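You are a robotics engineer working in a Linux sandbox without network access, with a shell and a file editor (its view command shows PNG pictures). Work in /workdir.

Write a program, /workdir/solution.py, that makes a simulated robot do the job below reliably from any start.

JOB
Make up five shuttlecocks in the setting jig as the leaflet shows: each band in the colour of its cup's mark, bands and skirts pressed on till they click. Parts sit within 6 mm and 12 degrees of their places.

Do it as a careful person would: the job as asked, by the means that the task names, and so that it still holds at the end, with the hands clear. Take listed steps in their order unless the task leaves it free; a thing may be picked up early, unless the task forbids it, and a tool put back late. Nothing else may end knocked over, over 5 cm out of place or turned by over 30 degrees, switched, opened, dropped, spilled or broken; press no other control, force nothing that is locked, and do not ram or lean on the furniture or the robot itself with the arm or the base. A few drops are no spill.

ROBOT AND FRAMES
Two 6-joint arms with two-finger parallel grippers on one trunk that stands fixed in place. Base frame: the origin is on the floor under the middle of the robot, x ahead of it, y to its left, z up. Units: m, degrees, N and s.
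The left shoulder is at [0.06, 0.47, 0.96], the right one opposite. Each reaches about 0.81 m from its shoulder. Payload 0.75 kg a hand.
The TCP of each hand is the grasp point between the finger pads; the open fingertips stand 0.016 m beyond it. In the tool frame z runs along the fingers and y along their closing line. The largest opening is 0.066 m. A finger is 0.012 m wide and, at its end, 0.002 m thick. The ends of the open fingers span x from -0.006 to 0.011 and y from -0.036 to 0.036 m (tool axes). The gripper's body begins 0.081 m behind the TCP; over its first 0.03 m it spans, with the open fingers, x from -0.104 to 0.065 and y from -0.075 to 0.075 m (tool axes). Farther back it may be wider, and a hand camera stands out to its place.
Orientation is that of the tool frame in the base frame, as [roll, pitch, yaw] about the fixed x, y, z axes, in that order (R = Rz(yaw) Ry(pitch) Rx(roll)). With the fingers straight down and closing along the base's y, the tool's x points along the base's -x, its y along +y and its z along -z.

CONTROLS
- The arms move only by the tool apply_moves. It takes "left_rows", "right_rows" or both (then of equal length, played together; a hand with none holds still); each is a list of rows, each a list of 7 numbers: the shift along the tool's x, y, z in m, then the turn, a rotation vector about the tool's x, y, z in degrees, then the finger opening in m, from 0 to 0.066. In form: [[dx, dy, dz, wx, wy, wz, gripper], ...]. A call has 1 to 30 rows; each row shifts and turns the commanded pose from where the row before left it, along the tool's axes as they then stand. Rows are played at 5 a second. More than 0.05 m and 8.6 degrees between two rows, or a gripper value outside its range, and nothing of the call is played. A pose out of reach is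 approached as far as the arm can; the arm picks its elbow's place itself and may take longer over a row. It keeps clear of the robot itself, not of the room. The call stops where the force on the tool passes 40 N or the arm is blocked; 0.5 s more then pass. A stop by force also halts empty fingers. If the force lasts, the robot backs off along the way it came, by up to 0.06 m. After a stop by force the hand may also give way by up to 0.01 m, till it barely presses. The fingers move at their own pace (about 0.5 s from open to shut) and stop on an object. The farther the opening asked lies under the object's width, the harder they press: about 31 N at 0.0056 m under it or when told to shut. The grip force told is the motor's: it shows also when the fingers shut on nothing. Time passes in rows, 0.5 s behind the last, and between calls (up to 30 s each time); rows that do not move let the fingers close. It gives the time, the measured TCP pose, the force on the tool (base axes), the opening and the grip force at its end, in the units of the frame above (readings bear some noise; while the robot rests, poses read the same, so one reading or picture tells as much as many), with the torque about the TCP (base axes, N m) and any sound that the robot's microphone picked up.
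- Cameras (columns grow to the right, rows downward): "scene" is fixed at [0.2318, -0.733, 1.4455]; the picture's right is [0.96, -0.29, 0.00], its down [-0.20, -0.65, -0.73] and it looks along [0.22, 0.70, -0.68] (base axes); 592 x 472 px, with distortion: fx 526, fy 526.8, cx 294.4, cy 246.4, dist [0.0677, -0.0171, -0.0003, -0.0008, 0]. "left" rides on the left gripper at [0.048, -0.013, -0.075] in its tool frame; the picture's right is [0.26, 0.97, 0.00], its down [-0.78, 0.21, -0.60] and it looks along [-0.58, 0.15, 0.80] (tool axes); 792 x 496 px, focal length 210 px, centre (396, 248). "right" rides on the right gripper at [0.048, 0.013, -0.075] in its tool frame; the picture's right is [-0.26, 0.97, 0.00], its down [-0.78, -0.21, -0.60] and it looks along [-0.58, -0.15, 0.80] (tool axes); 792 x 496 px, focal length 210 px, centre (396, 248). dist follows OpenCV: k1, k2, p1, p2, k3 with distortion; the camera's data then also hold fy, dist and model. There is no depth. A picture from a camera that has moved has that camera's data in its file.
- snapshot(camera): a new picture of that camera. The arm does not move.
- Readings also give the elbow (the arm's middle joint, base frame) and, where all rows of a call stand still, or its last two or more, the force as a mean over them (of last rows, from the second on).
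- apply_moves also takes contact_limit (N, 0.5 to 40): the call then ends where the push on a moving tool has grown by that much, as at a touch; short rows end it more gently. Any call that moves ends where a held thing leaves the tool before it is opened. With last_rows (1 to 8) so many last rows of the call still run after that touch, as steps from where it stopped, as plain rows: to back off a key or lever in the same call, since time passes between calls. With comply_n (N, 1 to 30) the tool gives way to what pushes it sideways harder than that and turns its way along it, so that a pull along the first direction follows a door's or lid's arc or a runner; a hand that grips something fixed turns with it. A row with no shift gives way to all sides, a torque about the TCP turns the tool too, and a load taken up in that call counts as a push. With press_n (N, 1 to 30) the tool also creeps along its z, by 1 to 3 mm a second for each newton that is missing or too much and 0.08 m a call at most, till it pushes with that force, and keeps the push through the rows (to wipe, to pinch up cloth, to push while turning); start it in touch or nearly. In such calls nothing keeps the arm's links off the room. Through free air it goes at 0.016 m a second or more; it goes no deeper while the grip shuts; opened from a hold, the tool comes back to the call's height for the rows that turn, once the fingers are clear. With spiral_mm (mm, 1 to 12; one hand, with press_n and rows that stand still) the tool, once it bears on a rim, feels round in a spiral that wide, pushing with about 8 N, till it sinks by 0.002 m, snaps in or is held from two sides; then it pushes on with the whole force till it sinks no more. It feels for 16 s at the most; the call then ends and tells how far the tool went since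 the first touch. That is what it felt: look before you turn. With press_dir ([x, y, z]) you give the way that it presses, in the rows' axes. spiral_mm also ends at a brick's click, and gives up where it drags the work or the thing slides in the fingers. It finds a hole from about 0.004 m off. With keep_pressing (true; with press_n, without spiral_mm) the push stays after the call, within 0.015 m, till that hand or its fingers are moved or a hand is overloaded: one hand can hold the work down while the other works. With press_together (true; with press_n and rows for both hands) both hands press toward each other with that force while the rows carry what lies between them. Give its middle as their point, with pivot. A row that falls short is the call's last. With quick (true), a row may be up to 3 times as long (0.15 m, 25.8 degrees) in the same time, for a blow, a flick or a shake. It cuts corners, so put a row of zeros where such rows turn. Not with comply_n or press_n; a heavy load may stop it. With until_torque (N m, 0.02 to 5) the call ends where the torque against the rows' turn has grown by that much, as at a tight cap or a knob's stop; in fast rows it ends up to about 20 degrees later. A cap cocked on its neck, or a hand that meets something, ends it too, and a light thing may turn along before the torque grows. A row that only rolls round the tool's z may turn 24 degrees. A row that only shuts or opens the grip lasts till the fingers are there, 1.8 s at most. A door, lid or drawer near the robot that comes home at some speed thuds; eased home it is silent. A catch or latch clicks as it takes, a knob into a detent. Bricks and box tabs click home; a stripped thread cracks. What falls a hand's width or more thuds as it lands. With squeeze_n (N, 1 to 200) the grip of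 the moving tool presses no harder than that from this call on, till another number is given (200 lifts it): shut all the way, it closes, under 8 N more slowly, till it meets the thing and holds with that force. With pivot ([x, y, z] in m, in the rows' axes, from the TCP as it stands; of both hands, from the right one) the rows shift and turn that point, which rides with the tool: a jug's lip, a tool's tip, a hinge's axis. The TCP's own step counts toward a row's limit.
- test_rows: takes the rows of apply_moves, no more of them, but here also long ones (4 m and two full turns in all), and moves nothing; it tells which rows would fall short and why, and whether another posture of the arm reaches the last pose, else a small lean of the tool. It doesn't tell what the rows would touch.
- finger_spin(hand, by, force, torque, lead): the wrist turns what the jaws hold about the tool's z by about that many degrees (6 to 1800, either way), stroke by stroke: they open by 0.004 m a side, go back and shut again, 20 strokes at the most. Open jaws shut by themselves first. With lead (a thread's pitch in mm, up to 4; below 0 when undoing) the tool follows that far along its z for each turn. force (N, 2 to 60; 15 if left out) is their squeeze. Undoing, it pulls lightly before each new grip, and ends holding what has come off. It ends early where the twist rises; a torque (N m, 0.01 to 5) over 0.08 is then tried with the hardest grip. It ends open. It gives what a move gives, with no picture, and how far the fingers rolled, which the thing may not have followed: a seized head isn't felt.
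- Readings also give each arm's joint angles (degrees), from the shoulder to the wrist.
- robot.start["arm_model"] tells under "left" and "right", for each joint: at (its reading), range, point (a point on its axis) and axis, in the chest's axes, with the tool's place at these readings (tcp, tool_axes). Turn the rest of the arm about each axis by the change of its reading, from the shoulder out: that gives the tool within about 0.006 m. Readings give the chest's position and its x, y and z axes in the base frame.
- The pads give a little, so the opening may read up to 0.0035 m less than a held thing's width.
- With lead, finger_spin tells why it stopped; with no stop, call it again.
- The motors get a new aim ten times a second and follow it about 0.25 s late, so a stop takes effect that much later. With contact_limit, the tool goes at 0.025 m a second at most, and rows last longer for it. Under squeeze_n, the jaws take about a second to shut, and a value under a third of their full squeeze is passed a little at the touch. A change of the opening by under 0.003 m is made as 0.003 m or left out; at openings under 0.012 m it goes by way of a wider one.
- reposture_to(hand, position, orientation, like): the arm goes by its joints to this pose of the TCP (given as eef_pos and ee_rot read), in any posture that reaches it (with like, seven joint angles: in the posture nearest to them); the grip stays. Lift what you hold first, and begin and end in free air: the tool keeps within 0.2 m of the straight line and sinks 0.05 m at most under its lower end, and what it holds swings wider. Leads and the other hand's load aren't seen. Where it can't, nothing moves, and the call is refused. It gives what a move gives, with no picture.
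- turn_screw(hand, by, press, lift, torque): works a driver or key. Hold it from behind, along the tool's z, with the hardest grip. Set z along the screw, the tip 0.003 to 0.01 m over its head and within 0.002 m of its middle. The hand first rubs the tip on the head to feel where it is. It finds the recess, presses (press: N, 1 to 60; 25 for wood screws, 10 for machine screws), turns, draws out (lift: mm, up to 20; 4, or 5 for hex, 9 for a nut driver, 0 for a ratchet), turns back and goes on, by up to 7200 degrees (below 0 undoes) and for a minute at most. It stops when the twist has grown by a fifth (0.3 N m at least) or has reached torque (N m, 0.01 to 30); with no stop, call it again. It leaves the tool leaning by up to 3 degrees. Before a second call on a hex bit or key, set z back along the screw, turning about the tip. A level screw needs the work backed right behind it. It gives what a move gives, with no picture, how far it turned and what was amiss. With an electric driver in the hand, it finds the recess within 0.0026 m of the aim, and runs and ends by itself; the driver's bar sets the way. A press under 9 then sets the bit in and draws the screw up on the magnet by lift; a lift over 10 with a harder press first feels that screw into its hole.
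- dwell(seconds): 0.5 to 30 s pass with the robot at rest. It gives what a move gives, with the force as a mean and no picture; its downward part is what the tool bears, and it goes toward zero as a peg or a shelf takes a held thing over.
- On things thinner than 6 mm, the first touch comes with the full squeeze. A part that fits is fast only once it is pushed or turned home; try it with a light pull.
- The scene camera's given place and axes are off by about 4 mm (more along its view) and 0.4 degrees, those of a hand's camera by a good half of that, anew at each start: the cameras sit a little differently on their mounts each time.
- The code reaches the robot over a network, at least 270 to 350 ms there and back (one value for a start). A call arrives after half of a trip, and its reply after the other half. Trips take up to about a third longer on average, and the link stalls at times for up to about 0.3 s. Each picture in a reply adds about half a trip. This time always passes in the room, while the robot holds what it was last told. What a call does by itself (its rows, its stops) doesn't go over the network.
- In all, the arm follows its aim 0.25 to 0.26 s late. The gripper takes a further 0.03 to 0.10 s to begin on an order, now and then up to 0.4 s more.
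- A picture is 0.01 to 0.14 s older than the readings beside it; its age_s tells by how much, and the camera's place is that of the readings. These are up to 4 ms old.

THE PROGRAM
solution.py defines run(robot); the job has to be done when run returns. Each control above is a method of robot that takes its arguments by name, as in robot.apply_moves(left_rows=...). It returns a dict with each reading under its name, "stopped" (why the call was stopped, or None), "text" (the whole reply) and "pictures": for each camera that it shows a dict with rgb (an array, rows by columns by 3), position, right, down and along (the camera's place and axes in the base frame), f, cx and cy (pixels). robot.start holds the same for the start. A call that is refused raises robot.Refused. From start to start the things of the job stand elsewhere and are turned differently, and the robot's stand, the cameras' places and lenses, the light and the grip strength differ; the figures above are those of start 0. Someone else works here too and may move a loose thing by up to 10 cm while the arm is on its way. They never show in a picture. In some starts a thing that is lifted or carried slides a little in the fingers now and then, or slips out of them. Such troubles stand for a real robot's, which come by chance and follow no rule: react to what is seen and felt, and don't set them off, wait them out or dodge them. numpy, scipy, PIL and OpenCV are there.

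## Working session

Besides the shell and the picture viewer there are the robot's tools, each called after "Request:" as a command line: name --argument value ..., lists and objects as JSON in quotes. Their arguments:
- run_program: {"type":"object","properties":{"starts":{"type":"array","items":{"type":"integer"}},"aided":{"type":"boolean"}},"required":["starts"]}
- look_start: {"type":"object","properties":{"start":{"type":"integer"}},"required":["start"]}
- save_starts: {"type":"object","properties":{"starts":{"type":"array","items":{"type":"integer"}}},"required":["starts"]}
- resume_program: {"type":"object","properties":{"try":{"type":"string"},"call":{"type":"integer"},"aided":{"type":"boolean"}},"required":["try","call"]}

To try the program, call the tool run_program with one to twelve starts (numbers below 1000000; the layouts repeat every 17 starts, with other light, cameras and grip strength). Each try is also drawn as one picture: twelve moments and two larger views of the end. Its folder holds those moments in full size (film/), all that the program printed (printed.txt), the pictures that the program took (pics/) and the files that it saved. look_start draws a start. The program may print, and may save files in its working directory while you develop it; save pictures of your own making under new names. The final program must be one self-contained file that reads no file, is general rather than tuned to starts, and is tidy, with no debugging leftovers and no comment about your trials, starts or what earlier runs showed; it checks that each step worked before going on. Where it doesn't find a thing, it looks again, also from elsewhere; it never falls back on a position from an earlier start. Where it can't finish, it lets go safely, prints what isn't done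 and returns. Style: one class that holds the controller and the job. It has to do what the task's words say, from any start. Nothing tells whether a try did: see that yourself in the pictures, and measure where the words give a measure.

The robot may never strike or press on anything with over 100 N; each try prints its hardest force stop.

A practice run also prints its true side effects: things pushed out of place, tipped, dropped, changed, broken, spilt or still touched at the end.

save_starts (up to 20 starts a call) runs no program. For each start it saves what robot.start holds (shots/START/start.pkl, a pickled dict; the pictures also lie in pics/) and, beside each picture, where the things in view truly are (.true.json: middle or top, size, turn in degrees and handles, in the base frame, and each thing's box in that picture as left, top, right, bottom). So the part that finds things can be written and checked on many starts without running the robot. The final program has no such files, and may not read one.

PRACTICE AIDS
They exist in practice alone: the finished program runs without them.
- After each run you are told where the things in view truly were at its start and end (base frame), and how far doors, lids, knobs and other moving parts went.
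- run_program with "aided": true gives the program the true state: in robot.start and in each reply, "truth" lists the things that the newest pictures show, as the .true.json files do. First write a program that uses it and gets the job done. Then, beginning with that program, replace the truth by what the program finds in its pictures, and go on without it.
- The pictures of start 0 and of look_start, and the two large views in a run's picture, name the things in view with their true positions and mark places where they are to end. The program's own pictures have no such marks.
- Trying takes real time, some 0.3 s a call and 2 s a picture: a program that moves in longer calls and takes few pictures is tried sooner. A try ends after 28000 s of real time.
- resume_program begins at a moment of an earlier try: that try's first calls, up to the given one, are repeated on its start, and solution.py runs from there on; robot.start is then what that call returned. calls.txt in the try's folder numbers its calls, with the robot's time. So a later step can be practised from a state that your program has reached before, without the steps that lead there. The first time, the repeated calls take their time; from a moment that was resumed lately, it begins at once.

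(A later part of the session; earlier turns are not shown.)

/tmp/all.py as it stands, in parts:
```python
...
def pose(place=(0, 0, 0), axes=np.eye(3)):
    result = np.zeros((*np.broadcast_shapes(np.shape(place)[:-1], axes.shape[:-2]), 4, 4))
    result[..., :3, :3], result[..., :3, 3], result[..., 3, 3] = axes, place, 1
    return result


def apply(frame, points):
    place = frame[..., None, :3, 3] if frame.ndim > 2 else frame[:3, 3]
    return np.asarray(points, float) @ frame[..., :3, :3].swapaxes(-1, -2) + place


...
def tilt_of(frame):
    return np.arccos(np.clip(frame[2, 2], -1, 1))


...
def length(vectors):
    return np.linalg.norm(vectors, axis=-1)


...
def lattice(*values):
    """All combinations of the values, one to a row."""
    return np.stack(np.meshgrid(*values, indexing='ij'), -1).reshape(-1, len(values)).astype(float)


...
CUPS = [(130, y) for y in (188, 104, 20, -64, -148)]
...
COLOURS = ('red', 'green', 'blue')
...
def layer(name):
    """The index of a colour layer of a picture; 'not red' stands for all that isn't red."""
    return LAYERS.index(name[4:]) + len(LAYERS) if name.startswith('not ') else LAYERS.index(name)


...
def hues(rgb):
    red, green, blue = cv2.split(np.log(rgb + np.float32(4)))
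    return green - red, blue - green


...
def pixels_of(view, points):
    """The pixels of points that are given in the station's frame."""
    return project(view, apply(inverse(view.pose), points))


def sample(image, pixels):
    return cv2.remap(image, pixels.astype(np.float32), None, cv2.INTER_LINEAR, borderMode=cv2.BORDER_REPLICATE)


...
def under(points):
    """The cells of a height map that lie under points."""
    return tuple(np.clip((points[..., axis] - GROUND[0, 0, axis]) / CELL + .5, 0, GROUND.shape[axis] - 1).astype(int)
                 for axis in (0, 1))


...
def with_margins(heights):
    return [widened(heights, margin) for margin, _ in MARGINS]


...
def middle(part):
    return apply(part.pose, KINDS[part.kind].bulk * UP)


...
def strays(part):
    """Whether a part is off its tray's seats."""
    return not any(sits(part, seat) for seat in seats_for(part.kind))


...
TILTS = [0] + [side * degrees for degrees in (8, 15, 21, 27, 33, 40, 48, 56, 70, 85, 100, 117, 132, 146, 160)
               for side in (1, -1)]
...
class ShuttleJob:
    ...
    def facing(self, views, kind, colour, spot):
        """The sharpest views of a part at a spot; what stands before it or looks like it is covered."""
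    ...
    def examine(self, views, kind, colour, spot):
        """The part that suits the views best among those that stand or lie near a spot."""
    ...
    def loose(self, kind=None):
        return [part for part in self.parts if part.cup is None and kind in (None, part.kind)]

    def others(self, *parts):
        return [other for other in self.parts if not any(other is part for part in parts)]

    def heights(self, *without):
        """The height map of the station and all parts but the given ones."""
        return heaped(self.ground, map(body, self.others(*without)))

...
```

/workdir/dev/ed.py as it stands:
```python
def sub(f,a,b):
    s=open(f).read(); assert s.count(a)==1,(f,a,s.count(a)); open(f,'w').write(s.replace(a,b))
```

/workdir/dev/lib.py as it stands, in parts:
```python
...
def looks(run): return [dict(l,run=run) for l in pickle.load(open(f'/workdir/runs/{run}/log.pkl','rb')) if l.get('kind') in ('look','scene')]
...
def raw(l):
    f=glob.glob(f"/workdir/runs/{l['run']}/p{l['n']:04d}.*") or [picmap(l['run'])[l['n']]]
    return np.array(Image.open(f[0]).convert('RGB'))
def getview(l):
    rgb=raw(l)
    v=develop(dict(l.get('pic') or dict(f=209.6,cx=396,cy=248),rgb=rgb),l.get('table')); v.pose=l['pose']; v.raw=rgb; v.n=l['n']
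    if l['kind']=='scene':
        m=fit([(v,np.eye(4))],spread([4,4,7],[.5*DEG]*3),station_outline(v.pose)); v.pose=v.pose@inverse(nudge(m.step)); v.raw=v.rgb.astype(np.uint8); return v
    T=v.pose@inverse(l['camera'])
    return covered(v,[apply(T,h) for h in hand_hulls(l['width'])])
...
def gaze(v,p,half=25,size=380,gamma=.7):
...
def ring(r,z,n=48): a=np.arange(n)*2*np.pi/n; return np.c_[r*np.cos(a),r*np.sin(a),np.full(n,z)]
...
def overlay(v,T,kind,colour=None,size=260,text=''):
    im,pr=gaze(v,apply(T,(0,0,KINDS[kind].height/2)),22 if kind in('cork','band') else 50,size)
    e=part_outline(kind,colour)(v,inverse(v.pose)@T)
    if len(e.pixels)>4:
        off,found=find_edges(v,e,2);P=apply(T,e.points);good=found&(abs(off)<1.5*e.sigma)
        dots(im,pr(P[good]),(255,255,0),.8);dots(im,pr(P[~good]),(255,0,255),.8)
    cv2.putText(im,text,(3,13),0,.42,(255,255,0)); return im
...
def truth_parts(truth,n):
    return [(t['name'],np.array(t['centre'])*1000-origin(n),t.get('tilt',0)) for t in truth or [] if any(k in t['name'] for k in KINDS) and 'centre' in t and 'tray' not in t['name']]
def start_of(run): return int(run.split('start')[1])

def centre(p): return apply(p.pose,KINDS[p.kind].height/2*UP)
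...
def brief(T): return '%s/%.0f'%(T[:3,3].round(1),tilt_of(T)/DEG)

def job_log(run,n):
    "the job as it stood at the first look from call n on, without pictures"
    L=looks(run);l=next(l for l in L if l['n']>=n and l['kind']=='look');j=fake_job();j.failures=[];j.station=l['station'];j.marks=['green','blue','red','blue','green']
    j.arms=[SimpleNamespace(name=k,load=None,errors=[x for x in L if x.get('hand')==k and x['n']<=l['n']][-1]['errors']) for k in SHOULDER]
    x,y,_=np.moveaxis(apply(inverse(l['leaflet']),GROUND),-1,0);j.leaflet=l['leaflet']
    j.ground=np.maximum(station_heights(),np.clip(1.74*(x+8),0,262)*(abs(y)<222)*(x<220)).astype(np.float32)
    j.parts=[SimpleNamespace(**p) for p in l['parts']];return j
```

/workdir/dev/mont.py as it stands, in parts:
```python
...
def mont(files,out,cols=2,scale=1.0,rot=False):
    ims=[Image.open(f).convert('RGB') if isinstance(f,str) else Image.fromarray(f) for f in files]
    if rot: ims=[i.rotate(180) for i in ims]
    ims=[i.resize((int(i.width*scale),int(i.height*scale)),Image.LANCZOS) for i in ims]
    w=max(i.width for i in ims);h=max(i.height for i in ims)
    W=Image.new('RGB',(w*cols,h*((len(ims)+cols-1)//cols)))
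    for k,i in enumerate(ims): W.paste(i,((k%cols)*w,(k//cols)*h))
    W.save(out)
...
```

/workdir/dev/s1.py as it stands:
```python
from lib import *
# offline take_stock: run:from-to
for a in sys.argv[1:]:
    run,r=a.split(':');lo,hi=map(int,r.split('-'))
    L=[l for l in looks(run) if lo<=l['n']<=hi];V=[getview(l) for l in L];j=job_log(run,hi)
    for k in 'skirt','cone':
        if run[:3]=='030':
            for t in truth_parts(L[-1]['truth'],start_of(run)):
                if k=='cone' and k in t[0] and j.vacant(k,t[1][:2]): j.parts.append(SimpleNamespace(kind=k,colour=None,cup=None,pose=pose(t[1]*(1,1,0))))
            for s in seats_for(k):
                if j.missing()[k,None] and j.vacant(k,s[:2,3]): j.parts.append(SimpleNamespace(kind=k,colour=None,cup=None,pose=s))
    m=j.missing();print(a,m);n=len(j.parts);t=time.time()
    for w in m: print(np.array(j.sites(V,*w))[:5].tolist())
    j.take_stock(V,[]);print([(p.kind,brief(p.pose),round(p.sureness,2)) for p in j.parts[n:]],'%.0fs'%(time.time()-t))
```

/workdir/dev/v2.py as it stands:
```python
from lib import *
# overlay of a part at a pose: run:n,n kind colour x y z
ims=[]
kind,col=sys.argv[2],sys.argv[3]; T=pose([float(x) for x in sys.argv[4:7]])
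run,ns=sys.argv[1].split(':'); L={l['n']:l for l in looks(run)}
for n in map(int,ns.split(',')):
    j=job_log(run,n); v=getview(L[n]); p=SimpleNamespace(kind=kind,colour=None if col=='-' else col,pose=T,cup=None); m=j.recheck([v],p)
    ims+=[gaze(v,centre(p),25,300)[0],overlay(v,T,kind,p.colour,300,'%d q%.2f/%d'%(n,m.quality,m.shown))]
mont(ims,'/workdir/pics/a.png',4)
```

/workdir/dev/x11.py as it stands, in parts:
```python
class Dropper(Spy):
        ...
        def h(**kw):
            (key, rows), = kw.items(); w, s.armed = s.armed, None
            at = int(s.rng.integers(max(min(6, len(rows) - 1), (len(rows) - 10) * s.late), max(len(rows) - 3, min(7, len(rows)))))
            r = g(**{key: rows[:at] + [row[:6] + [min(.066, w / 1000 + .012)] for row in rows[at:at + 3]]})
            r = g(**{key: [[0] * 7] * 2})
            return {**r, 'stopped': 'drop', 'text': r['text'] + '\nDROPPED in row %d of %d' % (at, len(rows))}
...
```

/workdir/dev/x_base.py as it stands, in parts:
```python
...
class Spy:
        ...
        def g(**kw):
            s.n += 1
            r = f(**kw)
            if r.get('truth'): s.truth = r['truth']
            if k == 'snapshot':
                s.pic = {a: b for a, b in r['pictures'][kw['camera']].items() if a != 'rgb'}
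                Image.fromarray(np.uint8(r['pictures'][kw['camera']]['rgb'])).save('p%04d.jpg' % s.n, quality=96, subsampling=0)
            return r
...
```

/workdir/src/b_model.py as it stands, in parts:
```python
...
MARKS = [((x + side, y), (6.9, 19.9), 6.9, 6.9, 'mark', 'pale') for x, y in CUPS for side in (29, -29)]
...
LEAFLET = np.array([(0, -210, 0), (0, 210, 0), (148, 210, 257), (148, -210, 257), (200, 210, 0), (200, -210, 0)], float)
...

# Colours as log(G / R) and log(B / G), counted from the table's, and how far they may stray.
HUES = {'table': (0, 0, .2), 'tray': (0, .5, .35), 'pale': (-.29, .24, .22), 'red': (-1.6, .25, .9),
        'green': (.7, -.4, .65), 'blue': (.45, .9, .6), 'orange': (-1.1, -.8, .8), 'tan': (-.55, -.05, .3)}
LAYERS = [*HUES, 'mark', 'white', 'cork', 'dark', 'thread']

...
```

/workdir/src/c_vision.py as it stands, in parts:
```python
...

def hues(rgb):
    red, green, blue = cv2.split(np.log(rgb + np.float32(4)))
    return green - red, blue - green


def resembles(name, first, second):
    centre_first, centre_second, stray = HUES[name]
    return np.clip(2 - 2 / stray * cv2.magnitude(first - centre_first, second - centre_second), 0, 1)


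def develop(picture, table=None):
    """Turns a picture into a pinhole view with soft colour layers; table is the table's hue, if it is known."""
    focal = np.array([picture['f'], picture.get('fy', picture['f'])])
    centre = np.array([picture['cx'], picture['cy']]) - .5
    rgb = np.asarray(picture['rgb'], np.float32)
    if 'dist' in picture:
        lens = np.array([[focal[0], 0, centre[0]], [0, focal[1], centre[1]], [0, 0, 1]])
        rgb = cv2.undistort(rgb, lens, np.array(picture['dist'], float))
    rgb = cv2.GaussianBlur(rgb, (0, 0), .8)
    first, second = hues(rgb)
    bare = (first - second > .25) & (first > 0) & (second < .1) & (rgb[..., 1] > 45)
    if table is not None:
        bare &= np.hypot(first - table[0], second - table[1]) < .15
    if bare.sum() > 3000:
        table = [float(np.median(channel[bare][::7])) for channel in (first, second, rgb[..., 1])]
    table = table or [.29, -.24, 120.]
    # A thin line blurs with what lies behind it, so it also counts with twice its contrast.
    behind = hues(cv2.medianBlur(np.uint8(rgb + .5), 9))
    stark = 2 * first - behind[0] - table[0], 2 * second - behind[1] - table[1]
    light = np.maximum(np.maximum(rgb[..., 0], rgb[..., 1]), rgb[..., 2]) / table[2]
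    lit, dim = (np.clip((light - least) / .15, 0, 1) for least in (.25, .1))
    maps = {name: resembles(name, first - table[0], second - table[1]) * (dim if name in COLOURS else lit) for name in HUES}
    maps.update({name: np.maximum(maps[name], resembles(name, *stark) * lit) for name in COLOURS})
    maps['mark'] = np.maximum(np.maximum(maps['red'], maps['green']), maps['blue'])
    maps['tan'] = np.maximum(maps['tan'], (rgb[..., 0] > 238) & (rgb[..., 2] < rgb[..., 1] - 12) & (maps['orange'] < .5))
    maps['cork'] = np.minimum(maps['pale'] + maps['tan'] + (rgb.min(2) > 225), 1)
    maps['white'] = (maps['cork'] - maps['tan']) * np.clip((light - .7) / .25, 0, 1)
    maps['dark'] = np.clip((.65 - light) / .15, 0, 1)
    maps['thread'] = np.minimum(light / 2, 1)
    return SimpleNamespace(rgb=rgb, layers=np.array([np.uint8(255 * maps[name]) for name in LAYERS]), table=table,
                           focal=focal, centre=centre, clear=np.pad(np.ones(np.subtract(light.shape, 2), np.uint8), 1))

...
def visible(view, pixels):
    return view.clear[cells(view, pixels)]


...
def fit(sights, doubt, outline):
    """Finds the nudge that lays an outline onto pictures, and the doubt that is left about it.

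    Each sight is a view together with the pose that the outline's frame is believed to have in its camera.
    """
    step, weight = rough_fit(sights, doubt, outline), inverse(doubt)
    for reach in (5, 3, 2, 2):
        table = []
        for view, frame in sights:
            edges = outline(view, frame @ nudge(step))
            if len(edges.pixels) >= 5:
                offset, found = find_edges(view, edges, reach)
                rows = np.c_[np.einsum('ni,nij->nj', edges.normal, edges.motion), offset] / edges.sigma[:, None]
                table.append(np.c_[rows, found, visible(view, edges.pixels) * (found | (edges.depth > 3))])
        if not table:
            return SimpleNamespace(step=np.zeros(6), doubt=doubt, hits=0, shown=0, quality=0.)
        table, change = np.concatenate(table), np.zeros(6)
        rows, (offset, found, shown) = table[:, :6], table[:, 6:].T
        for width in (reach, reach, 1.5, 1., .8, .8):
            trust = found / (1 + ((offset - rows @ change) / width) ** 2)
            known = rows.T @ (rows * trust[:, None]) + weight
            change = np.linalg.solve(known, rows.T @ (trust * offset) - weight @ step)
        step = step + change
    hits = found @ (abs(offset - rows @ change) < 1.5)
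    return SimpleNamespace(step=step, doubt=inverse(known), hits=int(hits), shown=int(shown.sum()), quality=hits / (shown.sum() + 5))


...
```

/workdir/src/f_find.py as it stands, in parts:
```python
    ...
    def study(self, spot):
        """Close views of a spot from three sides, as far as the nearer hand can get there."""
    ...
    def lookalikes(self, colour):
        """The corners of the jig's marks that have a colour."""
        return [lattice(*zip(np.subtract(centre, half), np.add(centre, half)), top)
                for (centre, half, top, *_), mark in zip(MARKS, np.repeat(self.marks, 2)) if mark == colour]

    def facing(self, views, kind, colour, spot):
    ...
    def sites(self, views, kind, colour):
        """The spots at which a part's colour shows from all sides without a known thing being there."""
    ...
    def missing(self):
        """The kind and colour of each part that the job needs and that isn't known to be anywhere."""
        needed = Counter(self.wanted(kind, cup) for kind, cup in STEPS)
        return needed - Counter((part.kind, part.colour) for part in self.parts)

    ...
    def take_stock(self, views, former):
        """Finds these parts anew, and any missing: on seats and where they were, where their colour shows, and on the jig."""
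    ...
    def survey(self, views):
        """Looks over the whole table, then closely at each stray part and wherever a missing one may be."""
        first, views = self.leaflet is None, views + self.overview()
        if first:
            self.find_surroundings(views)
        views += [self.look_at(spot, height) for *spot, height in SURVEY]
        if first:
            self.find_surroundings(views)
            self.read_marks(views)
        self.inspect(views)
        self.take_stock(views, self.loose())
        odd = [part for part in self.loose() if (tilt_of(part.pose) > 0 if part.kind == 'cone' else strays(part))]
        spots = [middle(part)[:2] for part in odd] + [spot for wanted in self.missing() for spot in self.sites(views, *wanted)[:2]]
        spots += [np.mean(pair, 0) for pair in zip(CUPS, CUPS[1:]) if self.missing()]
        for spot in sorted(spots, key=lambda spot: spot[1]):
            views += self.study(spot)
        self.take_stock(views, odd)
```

```bash
cd /workdir/dev; export OMP_NUM_THREADS=1; cat > s2.py <<'E'
from lib import *
ims=[]
for a in sys.argv[1:]:
    run,r=a.split(':');lo,hi=map(int,r.split('-'))
    L=[l for l in looks(run) if lo<=l['n']<=hi];V=[getview(l) for l in L];j=job_log(run,hi)
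    odd=[p for p in j.loose('band') if strays(p)];print([(p.colour,brief(p.pose),round(p.sureness,2)) for p in odd],[(t[0][:5],t[1].round(),t[2]) for t in truth_parts(L[-1]['truth'],start_of(run)) if 'band' in t[0]])
    j.parts=j.others(*odd)
    for o in odd:
        p=j.examine(V,o.kind,o.colour,middle(o)[:2]);print(brief(p.pose),p.sureness)
        ims+=[overlay(v,p.pose,p.kind,p.colour,240,str(v.n)) for v in j.facing(V,p.kind,p.colour,centre(p))]
mont(ims,'/workdir/pics/a.png',5)
E
python s2.py 030_start146:683-714 030_start141:1400-1438
```

```text
[('red', '[116.3 -77.8  22.3]/27', np.float64(0.6))] [('green', array([   0., -170.,   19.]), 0), ('blue ', array([130., 104.,  28.]), 0), ('red s', array([120., -99.,  11.]), 0), ('blue ', array([   0., -218.,   19.]), 0)]
[129.1 -93.8  20.6]/74 0.12058823529411765
[('green', '[ 38.7 -81.5   0. ]/0', np.float64(0.87)), ('blue', '[ 104.2 -101.9    8.1]/0', np.float64(0.87))] [('green', array([130., 188.,  28.]), 1), ('blue ', array([130., 104.,  29.]), 4), ('red s', array([130.,  20.,  28.]), 0), ('blue ', array([ 104., -102.,   11.]), 180)]
[ 38.6 -81.5   0. ]/0 0.8885245901639344
[ 104.2 -101.9    8.1]/0 0.2679916317991632
```

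View /workdir/pics/a.png

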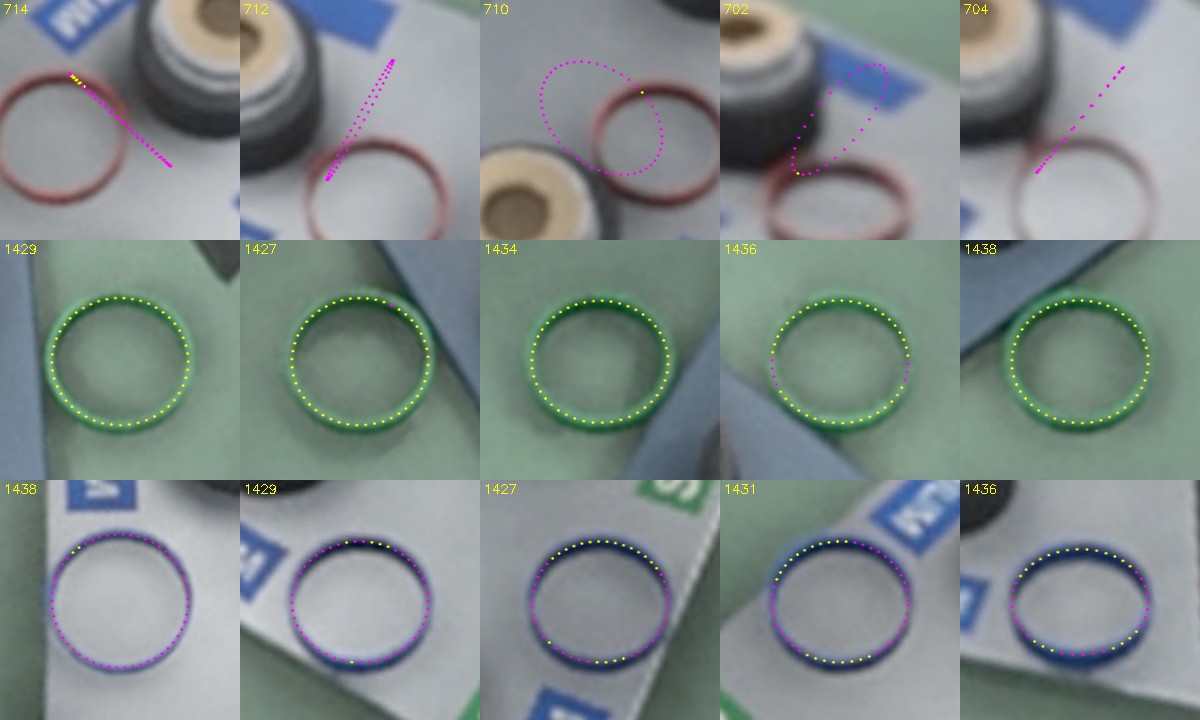

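```bash
cd /workdir/dev; export OMP_NUM_THREADS=1; cat > s3.py <<'E'
from lib import *
ims=[]
for run,ns,p,c in (('030_start141',(1438,1429,1427,1436),(104,-102,11),'blue'),('030_start146',(714,712,702,704),(120,-99,11),'red')):
    L={l['n']:l for l in looks(run)};a=[];b=[]
    for n in ns:
        v=getview(L[n]);a.append(gaze(v,np.array(p,float),22,240)[0]);v.raw=np.repeat(v.layers[layer(c)][...,None],3,2).copy();b.append(gaze(v,np.array(p,float),22,240,1)[0])
        px=pixels_of(v,ring(12.5,0,8)+p);h=np.array(hues(sample(v.rgb,px[None])))[:,0].T-v.table[:2];print(n,np.round(v.table,2),h.round(2).tolist(),(np.array(hues(sample(v.rgb,pixels_of(v,np.array([[p]])))))[:,0,0]-v.table[:2]).round(2))
    ims+=a+b
mont(ims,'/workdir/pics/a.png',4)
E
python s3.py | sed 's/0000[0-9]*//g; s/9999[0-9]*//g'
```

```text
1438 [  0.22  -0.14 117.3 ] [[-0.17, 0.28], [-0.13, 0.35], [-0.07, 0.45], [-0.1, 0.43], [-0.1, 0.35], [-0.15, 0.28], [-0.14, 0.39], [-0.13, 0.33]] [-0.2   0.17]
1429 [  0.23  -0.15 127.39] [[-0.09, 0.42], [-0.1, 0.44], [-0.12, 0.38], [-0.18, 0.25], [-0.11, 0.41], [-0.06, 0.47], [-0.15, 0.37], [-0.15, 0.32]] [-0.2   0.17]
1427 [  0.23  -0.15 117.31] [[-0.09, 0.42], [-0.13, 0.3], [-0.08, 0.4], [-0.08, 0.44], [-0.14, 0.28], [-0.13, 0.36], [-0.0, 0.56], [-0.03, 0.57]] [-0.16  0.17]
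1436 [  0.23  -0.15 133.18] [[0.02, 0.66], [-0.01, 0.61], [-0.1, 0.33], [-0.14, 0.36], [0.05, 0.56], [-0.01, 0.51], [-0.13, 0.35], [-0.08, 0.45]] [-0.19  0.17]
714 [  0.22  -0.13 122.82] [[-0.44, 0.14], [-0.38, 0.16], [-0.68, 0.16], [-0.62, 0.14], [-0.58, 0.14], [-0.53, 0.16], [-0.48, 0.16], [-0.65, 0.15]] [-0.2   0.15]
712 [  0.24  -0.13 127.58] [[-0.51, 0.18], [-0.52, 0.17], [-0.46, 0.17], [-0.33, 0.16], [-0.44, 0.16], [-0.57, 0.16], [-0.45, 0.17], [-0.5, 0.16]] [-0.21  0.16]
702 [  0.24  -0.13 132.58] [[-0.48, 0.17], [-0.36, 0.17], [-0.76, 0.17], [-0.41, 0.16], [-0.43, 0.16], [-0.52, 0.17], [-0.47, 0.16], [-0.4, 0.16]] [-0.22  0.16]
704 [  0.24  -0.14 126.66] [[-0.29, 0.17], [-0.34, 0.17], [-0.36, 0.17], [-0.23, 0.16], [-0.32, 0.16], [-0.35, 0.17], [-0.31, 0.16], [-0.27, 0.17]] [-0.21  0.17]
```

View /workdir/pics/a.png

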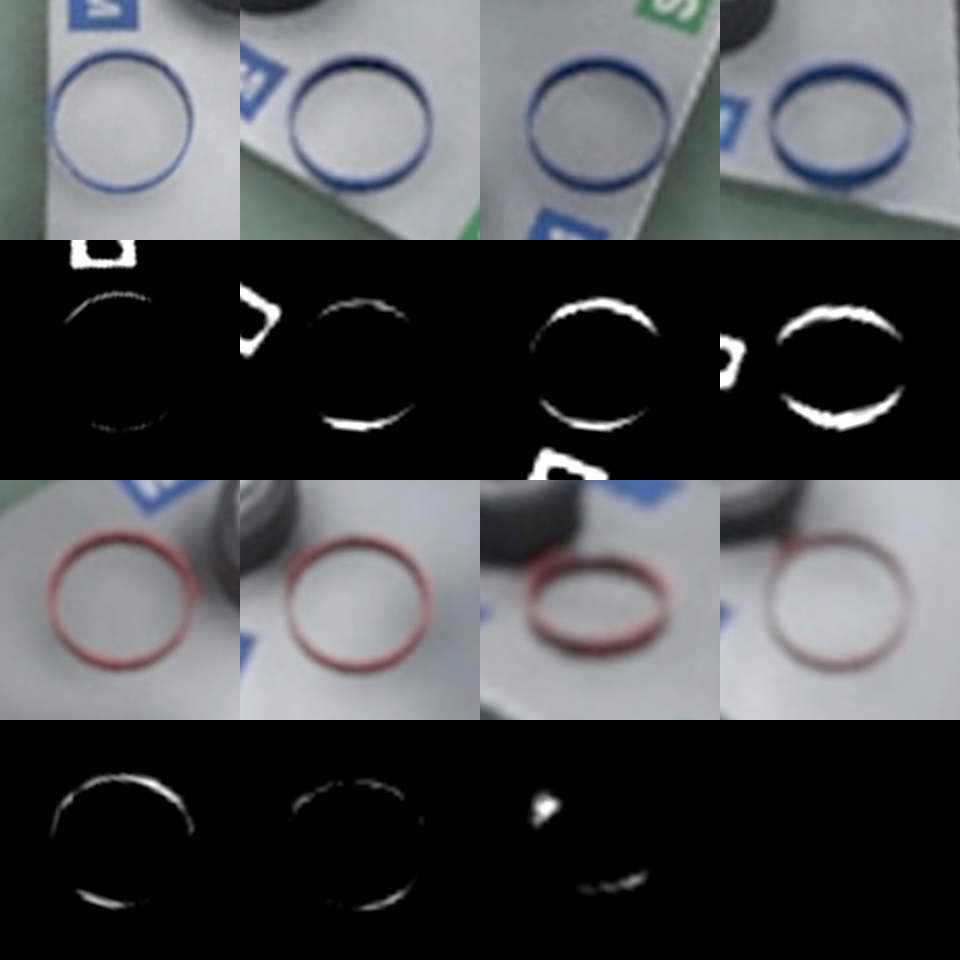

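```bash
cd /workdir/dev; export OMP_NUM_THREADS=1; cat b3.py; (time python b3.py 024) 2>&1 | tail -14; python - <<'E'
from ed import sub
f='../src/c_vision.py'
sub(f,'''    # A thin line blurs with what lies behind it, so it also counts with twice its contrast.
    behind = hues(cv2.medianBlur(np.uint8(rgb + .5), 9))
    stark = 2 * first - behind[0] - table[0], 2 * second - behind[1] - table[1]
    light = np.maximum(np.maximum(rgb[..., 0], rgb[..., 1]), rgb[..., 2]) / table[2]
''','''    light = brightness(rgb) / table[2]
''')
sub(f,'''    maps.update({name: np.maximum(maps[name], resembles(name, *stark) * lit) for name in COLOURS})
''','''    # A band is so thin that it blurs with what lies behind it, so its colour also counts with more contrast.
    behind = cv2.medianBlur(np.uint8(rgb + .5), 9)
    for contrast in CONTRASTS:
        stark = np.maximum(behind + contrast * (rgb - behind), 0)
        (first, second), lit = hues(stark), np.clip((brightness(stark) / table[2] - .35) / .15, 0, 1)
        maps.update({name: np.maximum(maps[name], resembles(name, first - table[0], second - table[1]) * lit) for name in COLOURS})
''')
sub(f,'''def resembles(''','''import os; CONTRASTS = eval(os.environ.get('C', '1.7, 2.4'))
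def brightness(rgb):
    return np.maximum(np.maximum(rgb[..., 0], rgb[..., 1]), rgb[..., 2])


def resembles(''')
E
python s3.py >/dev/null; python b3.py 024 | tail -10
```

```text
from lib import *
from multiprocessing import Pool
def one(a):
    run,lo,hi=a
    L=[l for l in looks(run) if lo<=l['n']<=hi and l['tag']=='survey']; j=job_log(run,hi+1); V=[getview(l) for l in L]
    bands=j.loose('band'); j.parts=j.others(*bands); o='%s %d: '%(run,hi); good=[];bad=[]
    for col in COLOURS:
        for s in [x[:2,3] for x in j.seats('band')]+[x[:2,3] for x in seats_for('cork')[:2]]+j.sites(V,'band',col)[:6]:
            p=j.examine(V,'band',col,s); real=any(b.colour==col and apart(b.pose,p.pose)<8 for b in bands)
            (good if real else bad).append((round(p.sureness,2),col,p.pose[:2,3].round()))
    return o+'worst true %s; best false %s'%(min(good,key=lambda x:x[0],default=0),sorted(bad,key=lambda x:-x[0])[:2])
A=[]
for run in sorted(os.listdir('/workdir/runs')):
    if run[:3] in sys.argv[1:]:
        t=open(f'/workdir/runs/{run}/log.txt').read()
        a=[int(x) for x in re.findall(r'\[(\d+)\] SURVEY',t)];b=[int(x) for x in re.findall(r'\[(\d+)\] STOCK',t)]
        A+=[(run,x,y) for x,y in zip(a,b)][:3:2]
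with Pool(2) as P: print('\n'.join(P.map(one,A)).replace('np.float64','').replace('array',''))
024_start102 36: worst true ((0.84), 'green', ([   0., -122.])); best false [((0.19), 'green', ([  -9., -208.])), ((0.15), 'blue', ([   9., -110.]))]
024_start103 36: worst true ((0.75), 'blue', ([   0., -218.])); best false [((0.08), 'green', ([ -1., -82.])), ((0.05), 'red', ([  0., -74.]))]
024_start105 36: worst true ((0.78), 'blue', ([  0., -74.])); best false [((0.11), 'red', ([  -9., -230.])), ((0.1), 'blue', ([  -6., -110.]))]
024_start105 688: worst true 0; best false [((0.05), 'red', ([  0., -74.])), ((0.05), 'red', ([   0., -122.]))]
024_start108 36: worst true ((0.86), 'red', ([   0., -266.])); best false [((0.21), 'blue', ([  -0., -112.])), ((0.13), 'red', ([  -3., -232.]))]
024_start109 36: worst true ((0.75), 'blue', ([  0., -74.])); best false [((0.09), 'blue', ([  -6., -110.])), ((0.07), 'green', ([ -9., -86.]))]
024_start109 377: worst true ((0.76), 'blue', ([  0., -74.])); best false [((0.11), 'blue', ([  -9., -110.])), ((0.1), 'red', ([   3., -228.]))]
024_start111 36: worst true ((0.81), 'blue', ([   0., -218.])); best false [((0.17), 'green', ([  -6., -206.])), ((0.05), 'red', ([  0., -74.]))]
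024_start115 36: worst true ((0.78), 'blue', ([  0., -74.])); best false [((0.11), 'green', ([   3., -206.])), ((0.09), 'blue', ([ -12., -110.]))]
024_start118 36: worst true ((0.79), 'blue', ([  0., -74.])); best false [((0.31), 'blue', ([  -5., -113.])), ((0.15), 'green', ([ -12., -209.]))]

real	1m38.103s
user	2m45.973s
sys	0m0.642s
024_start102 36: worst true ((0.84), 'green', ([   0., -122.])); best false [((0.19), 'green', ([  -9., -208.])), ((0.13), 'blue', ([   2., -111.]))]
024_start103 36: worst true ((0.76), 'blue', ([   0., -218.])); best false [((0.09), 'green', ([ -1., -82.])), ((0.06), 'blue', ([   5., -112.]))]
024_start105 36: worst true ((0.78), 'blue', ([  0., -74.])); best false [((0.1), 'blue', ([  -6., -110.])), ((0.07), 'green', ([ -9., -72.]))]
024_start105 688: worst true 0; best false [((0.71), 'blue', ([347., -17.])), ((0.69), 'green', ([337., -44.]))]
024_start108 36: worst true ((0.82), 'blue', ([   0., -218.])); best false [((0.18), 'blue', ([  -5., -114.])), ((0.14), 'red', ([  -3., -232.]))]
024_start109 36: worst true ((0.76), 'blue', ([  0., -74.])); best false [((0.14), 'red', ([   3., -228.])), ((0.09), 'blue', ([  -9., -110.]))]
024_start109 377: worst true ((0.78), 'blue', ([  0., -74.])); best false [((0.24), 'green', ([120.,  29.])), ((0.22), 'blue', ([130., -64.]))]
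024_start111 36: worst true ((0.83), 'blue', ([   0., -218.])); best false [((0.16), 'green', ([  -6., -206.])), ((0.06), 'blue', ([  -9., -113.]))]
024_start115 36: worst true ((0.81), 'green', ([   0., -122.])); best false [((0.2), 'green', ([   3., -206.])), ((0.11), 'blue', ([ -12., -110.]))]
024_start118 36: worst true ((0.8), 'blue', ([   0., -218.])); best false [((0.32), 'blue', ([  -1., -118.])), ((0.15), 'green', ([ -12., -208.]))]
```

View /workdir/pics/a.png

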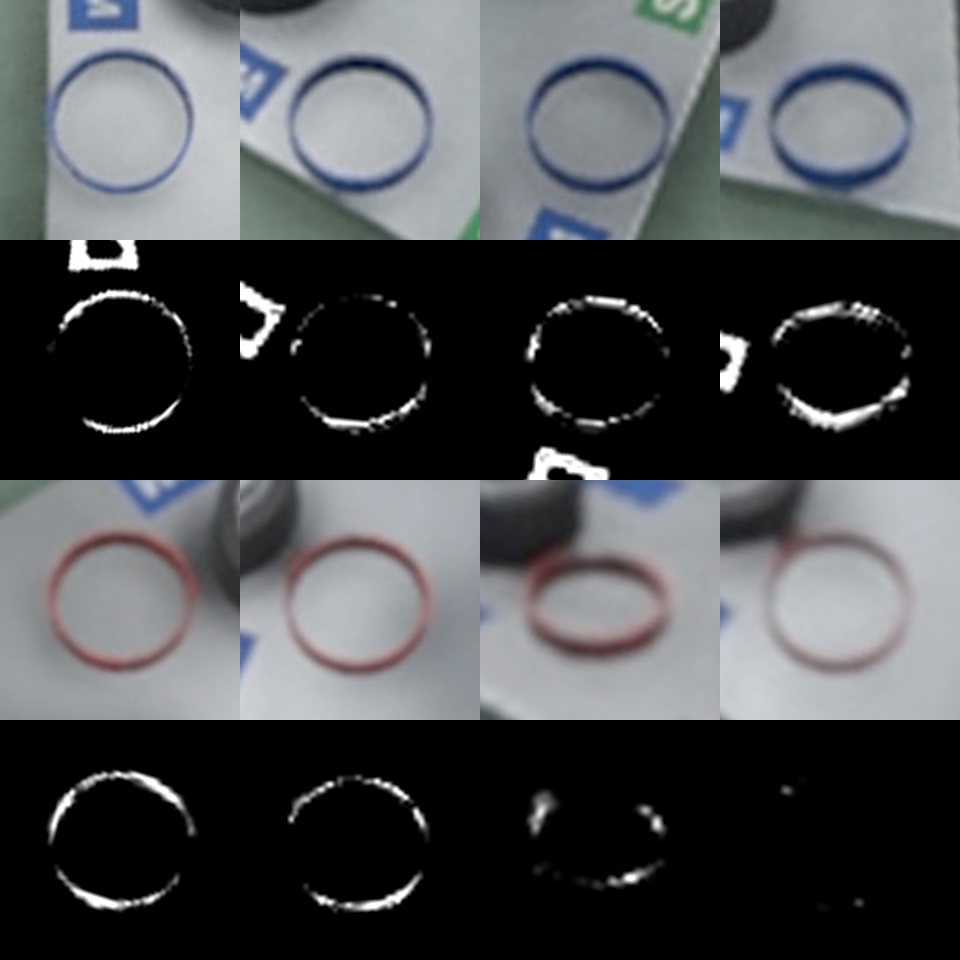

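```bash
cd /workdir/dev; export OMP_NUM_THREADS=1; cp ../old/src_030/c_vision.py ../src/; python - <<'E'
from ed import sub
f='../src/c_vision.py'
s=open(f).read()
a=s.index('def hues(');b=s.index("    maps['mark']")
s=s[:a]+'''def hues(rgb):
    red, green, blue = cv2.split(np.log(rgb + np.float32(4)))
    return green - red + 1j * (blue - green)


def resembles(name, hue):
    centre, stray = HUES[name]
    return np.clip(2 - 2 / stray * abs(hue - centre), 0, 1)


def tinged(name, hue, behind):
    """How surely a hue is that of a thin line of colour which has blurred with what lies behind it."""
    toward = HUES[name][0] - behind
    green, blue = np.exp(toward.real), np.exp(toward.real + toward.imag)
    mixed = (hue - behind) * np.maximum(np.maximum(green, blue), 1) / (green - 1 + 1j * (blue - green) + 1e-6)
    return np.clip(10 * (mixed.real - 2 * abs(mixed.imag)) - 1, 0, 1)


def develop(picture, table=None):
    """Turns a picture into a pinhole view with soft colour layers; table is the table's hue and light, if known."""
    focal = np.array([picture['f'], picture.get('fy', picture['f'])])
    centre = np.array([picture['cx'], picture['cy']]) - .5
    rgb = np.asarray(picture['rgb'], np.float32)
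    if 'dist' in picture:
        lens = np.array([[focal[0], 0, centre[0]], [0, focal[1], centre[1]], [0, 0, 1]])
        rgb = cv2.undistort(rgb, lens, np.array(picture['dist'], float))
    rgb = cv2.GaussianBlur(rgb, (0, 0), .8)
    hue = hues(rgb)
    bare = (hue.real - hue.imag > .25) & (hue.real > 0) & (hue.imag < .1) & (rgb[..., 1] > 45)
    if table:
        bare &= abs(hue - table[0]) < .15
    if bare.sum() > 3000:
        real, imaginary, green = (float(np.median(channel[bare][::7])) for channel in (hue.real, hue.imag, rgb[..., 1]))
        table = complex(real, imaginary), green
    table = table or (.29 - .24j, 120.)
    hue, behind = hue - table[0], hues(cv2.medianBlur(np.uint8(rgb + .5), 9)) - table[0]
    light = np.maximum(np.maximum(rgb[..., 0], rgb[..., 1]), rgb[..., 2]) / table[1]
    lit, dim = (np.clip((light - least) / .15, 0, 1) for least in (.25, .1))
    maps = {name: resembles(name, hue) * (dim if name in COLOURS else lit) for name in HUES}
    maps.update({name: np.maximum(maps[name], tinged(name, hue, behind) * lit) for name in COLOURS})
'''+s[b:]
open(f,'w').write(s)
f='../src/b_model.py'
s=open(f).read()
a=s.index('# Colours as log');b=s.index('LAYERS = ')
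s=s[:a]+'''# Hues as log(G / R) + log(B / G) j, counted from the table's, and how far they may stray.
HUES = {'table': (0, .2), 'tray': (.5j, .35), 'pale': (-.29 + .24j, .22), 'red': (-1.6 + .25j, .9),
        'green': (.7 - .4j, .65), 'blue': (.45 + .9j, .6), 'orange': (-1.1 - .8j, .8), 'tan': (-.55 - .05j, .3)}
'''+s[b:]
open(f,'w').write(s)
sub('../src/f_find.py','''        """The corners of the jig's marks that have a colour."""
        return [lattice(*zip(np.subtract(centre, half), np.add(centre, half)), top)
                for (centre, half, top, *_), mark in zip(MARKS, np.repeat(self.marks, 2)) if mark == colour]
''','''        """The corners of whatever else has a band's colour: some of the jig's marks, and the leaflet."""
        marks = [lattice(*zip(np.subtract(centre, half), np.add(centre, half)), top)
                 for (centre, half, top, *_), mark in zip(MARKS, np.repeat(self.marks, 2)) if mark == colour]
        return marks and marks + [apply(self.leaflet, LEAFLET)]
''')
sub('lib.py',"l.get('table')); v.pose","(lambda t:(complex(*t[:2]),t[2]) if t and len(t)==3 else t)(l.get('table'))); v.pose")
sub('s3.py',"        px=pixels","        continue;px=pixels")
E
python s3.py; python b3.py 024 | tail -10
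```

```text
024_start102 36: worst true ((0.79), 'blue', ([  0., -74.])); best false [((0.16), 'green', ([  -9., -208.])), ((0.16), 'blue', ([  0., 168.]))]
024_start103 36: worst true ((0.75), 'blue', ([   0., -218.])); best false [((0.17), 'green', ([ -8., -85.])), ((0.15), 'blue', ([-12., 231.]))]
024_start105 36: worst true ((0.77), 'blue', ([  0., -74.])); best false [((0.26), 'red', ([-15., -65.])), ((0.1), 'red', ([   0., -122.]))]
024_start105 688: worst true 0; best false [((0.71), 'green', ([  1., -29.])), ((0.57), 'blue', ([173., 277.]))]
024_start108 36: worst true ((0.8), 'green', ([   0., -170.])); best false [((0.25), 'blue', ([  9., 168.])), ((0.15), 'blue', ([  -5., -114.]))]
024_start109 36: worst true ((0.75), 'blue', ([  0., -74.])); best false [((0.14), 'blue', ([  0., 168.])), ((0.09), 'red', ([ -4., -75.]))]
024_start109 377: worst true ((0.75), 'blue', ([  0., -74.])); best false [((0.64), 'red', ([119., -55.])), ((0.45), 'red', ([137., 117.]))]
024_start111 36: worst true ((0.8), 'blue', ([   0., -218.])); best false [((0.17), 'green', ([  -9., -206.])), ((0.1), 'blue', ([  6., 156.]))]
024_start115 36: worst true ((0.77), 'blue', ([  0., -74.])); best false [((0.17), 'red', ([  0., -74.])), ((0.12), 'blue', ([ -2., 168.]))]
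024_start118 36: worst true ((0.79), 'blue', ([  0., -74.])); best false [((0.33), 'blue', ([  -8., -110.])), ((0.32), 'red', ([ 14., -81.]))]
```

View /workdir/pics/a.png

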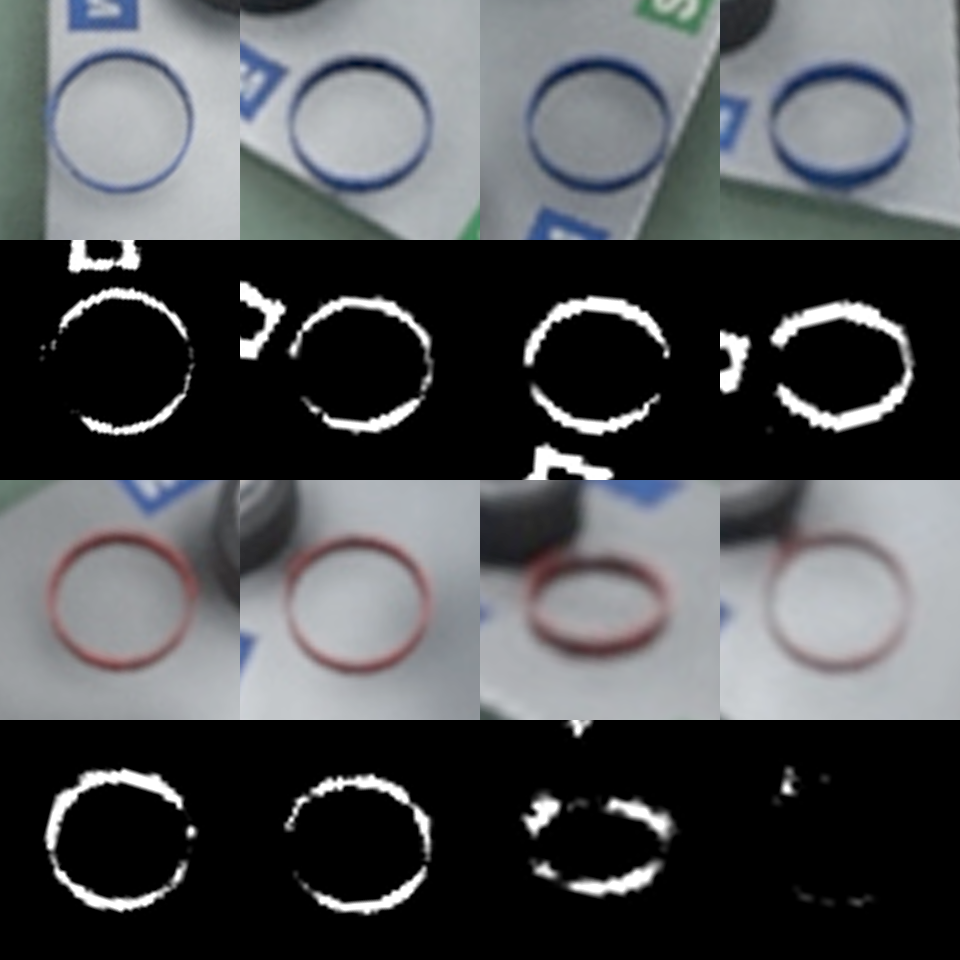

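```bash
cd /workdir/dev; export OMP_NUM_THREADS=1; cat > s4.py <<'E'
from lib import *
ims=[]
for run,n in (('030_start146',710),('030_start146',700),('024_start109',369),('024_start105',674)):
    l=[l for l in looks(run) if l['n']>=n][0];v=getview(l)
    ims+=[v.raw[40:400,100:700],np.dstack([v.layers[layer(c)] for c in COLOURS])[40:400,100:700]]
mont(ims,'/workdir/pics/a.png',2)
E
python s4.py
```

```text
(no output)
```

View /workdir/pics/a.png

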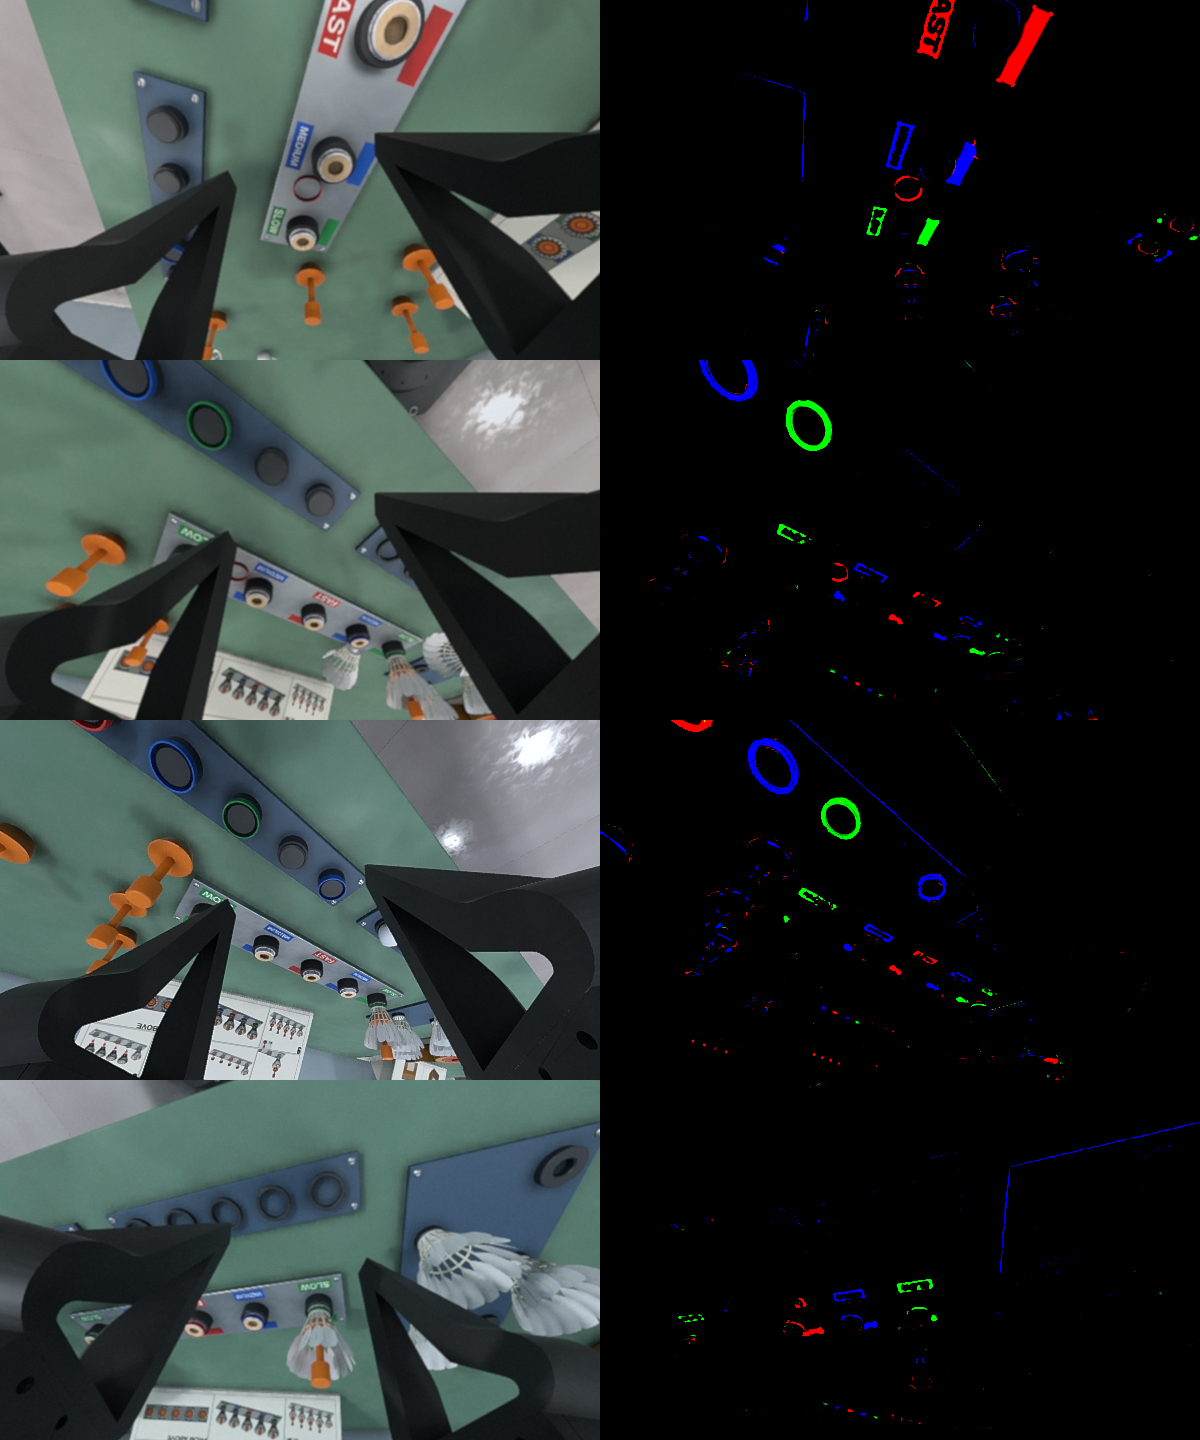

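```bash
cd /workdir/dev; export OMP_NUM_THREADS=1; python - <<'E'
from ed import sub
sub('../src/c_vision.py','''                table.append(np.c_[rows, found, visible(view, edges.pixels) * (found | (edges.depth > 3))])
''','''                expected = np.maximum(found | (edges.depth > 3), .3 * (edges.inside == edges.outside))
                table.append(np.c_[rows, found, visible(view, edges.pixels) * expected])
''')
f='../src/f_find.py';s=open(f).read()
a=s.index("        odd = [part for part in self.loose() if (tilt_of")
s=s[:a]+'''        studied = []
        for attempt in range(3):
            odd = [part for part in self.loose() if (tilt_of(part.pose) > 0 if part.kind == 'cone' else strays(part))]
            spots, count = [middle(part)[:2] for part in odd], len(studied)
            for wanted in self.missing():
                spots += self.sites(views, *wanted)[:2] + [np.mean(pair, 0) for pair in zip(CUPS, CUPS[1:]) if attempt]
            for spot in sorted(spots, key=lambda spot: spot[1]):
                if all(length(spot - other) > 25 for other in studied):
                    studied.append(spot)
                    views += self.study(spot)
            if len(studied) > count:
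                self.take_stock(views, odd)
'''
open(f,'w').write(s)
sub('s1.py',"    m=j.missing()","    j.parts=j.others(*[p for p in j.loose('band') if strays(p)]);m=j.missing()")
E
python b3.py 024 | cut -c1-200 | grep -v " 36:"; python s1.py 030_start146:683-714 030_start146:683-708 030_start141:1400-1438 030_start141:1400-1425; cat p4.py;  python p4.py 030_start139:721 cork
```

```text
024_start105 688: worst true 0; best false [((0.43), 'red', ([143., 101.])), ((0.38), 'green', ([  1., -29.]))]
024_start109 377: worst true ((0.75), 'blue', ([  0., -74.])); best false [((0.17), 'red', ([130., 104.])), ((0.16), 'red', ([119., -58.]))]
030_start146:683-714 Counter({('band', 'red'): 1})
[[120.0, -104.0]]
[('band', '[119.6 -98.7   8.1]/0', np.float64(0.69))] 5s
030_start146:683-708 Counter({('band', 'red'): 1})
[[118.0, -104.0]]
[('band', '[120.  -97.9   8.1]/0', np.float64(0.67))] 4s
030_start141:1400-1438 Counter({('band', 'green'): 1, ('band', 'blue'): 1})
[[36.0, -78.0]]
[[108.0, -102.0]]
[('band', '[ 104.2 -102.1    8.1]/0', np.float64(0.6)), ('band', '[ 38.6 -81.4   0. ]/0', np.float64(0.87))] 13s
030_start141:1400-1425 Counter({('band', 'green'): 1, ('band', 'blue'): 1})
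[[38.0, -74.0]]
[[108.0, -104.0]]
[('band', '[ 104.2 -102.     8.1]/0', np.float64(0.7)), ('band', '[ 38.7 -81.5   0. ]/0', np.float64(0.85))] 9s
"pick prices of stray parts"
from lib import *
run,n=sys.argv[1].split(':');j=job_log(run,int(n))
for c in j.loose(sys.argv[2]):
    if strays(c):
        G=GRASPS[c.kind];p,t=j.prices(G,c.pose,with_margins(j.heights(c)));print(brief(c.pose),'pick',[(int(d),round(float(x))) for d,x in zip(TILTS,p.min(0)) if x<99])
        p,t=j.prices(G,c.pose,with_margins(0*j.heights(c)));print('free',[(int(d),round(float(x))) for d,x in zip(TILTS,p.min(0)) if x<99])
[ 55.9 187.2  22. ]/178 pick [(-132, 10), (146, 5), (-146, 6), (160, 4), (-160, 4)]
free [(-132, 6), (146, 3), (-146, 5), (160, 3), (-160, 3)]
[123.   16.5  18.1]/43 pick []
free [(40, 8), (-40, 9), (48, 5), (-48, 6), (56, 4), (-56, 5), (70, 4), (-70, 4), (85, 5), (-85, 5), (100, 7)]
```

```bash
cd /workdir/dev; export OMP_NUM_THREADS=1; cat >> p4.py <<'E'
        H=with_margins(j.heights(c))[0];print('axis',c.pose[:3,2])
        for k in np.argsort(p.min(0))[:6]:
            P=apply(t[p[:,k].argmin(),k],G[k].hand);g=P[:,2]-H[under(P)];i=g.argmin();print(TILTS[k],g[i].round(1),G[k].hand[i],P[i])
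E
python p4.py 030_start139:721 cork | tail -8;  python v2.py 030_start139:716,718,720 cork - 123 16.5 18.1
```

```text
free [(40, 8), (-40, 9), (48, 5), (-48, 6), (56, 4), (-56, 5), (70, 4), (-70, 4), (85, 5), (-85, 5), (100, 7)]
axis [0.61 0.31 0.73]
56 -5.7 [ 8. 19. 16.] [124.48  36.59  17.12]
70 -3.8 [ 8. 19. 16.] [123.12  37.14  19.  ]
-70 -3.6 [ -2. -19.  16.] [123.45  37.29  19.18]
-85 -3.7 [ -2. -19.  16.] [125.32  38.01  19.05]
85 -4.0 [ 8. 19. 16.] [125.05  37.88  18.78]
48 -8.6 [ 8. 22. 16.] [126.53  38.78  14.22]
```

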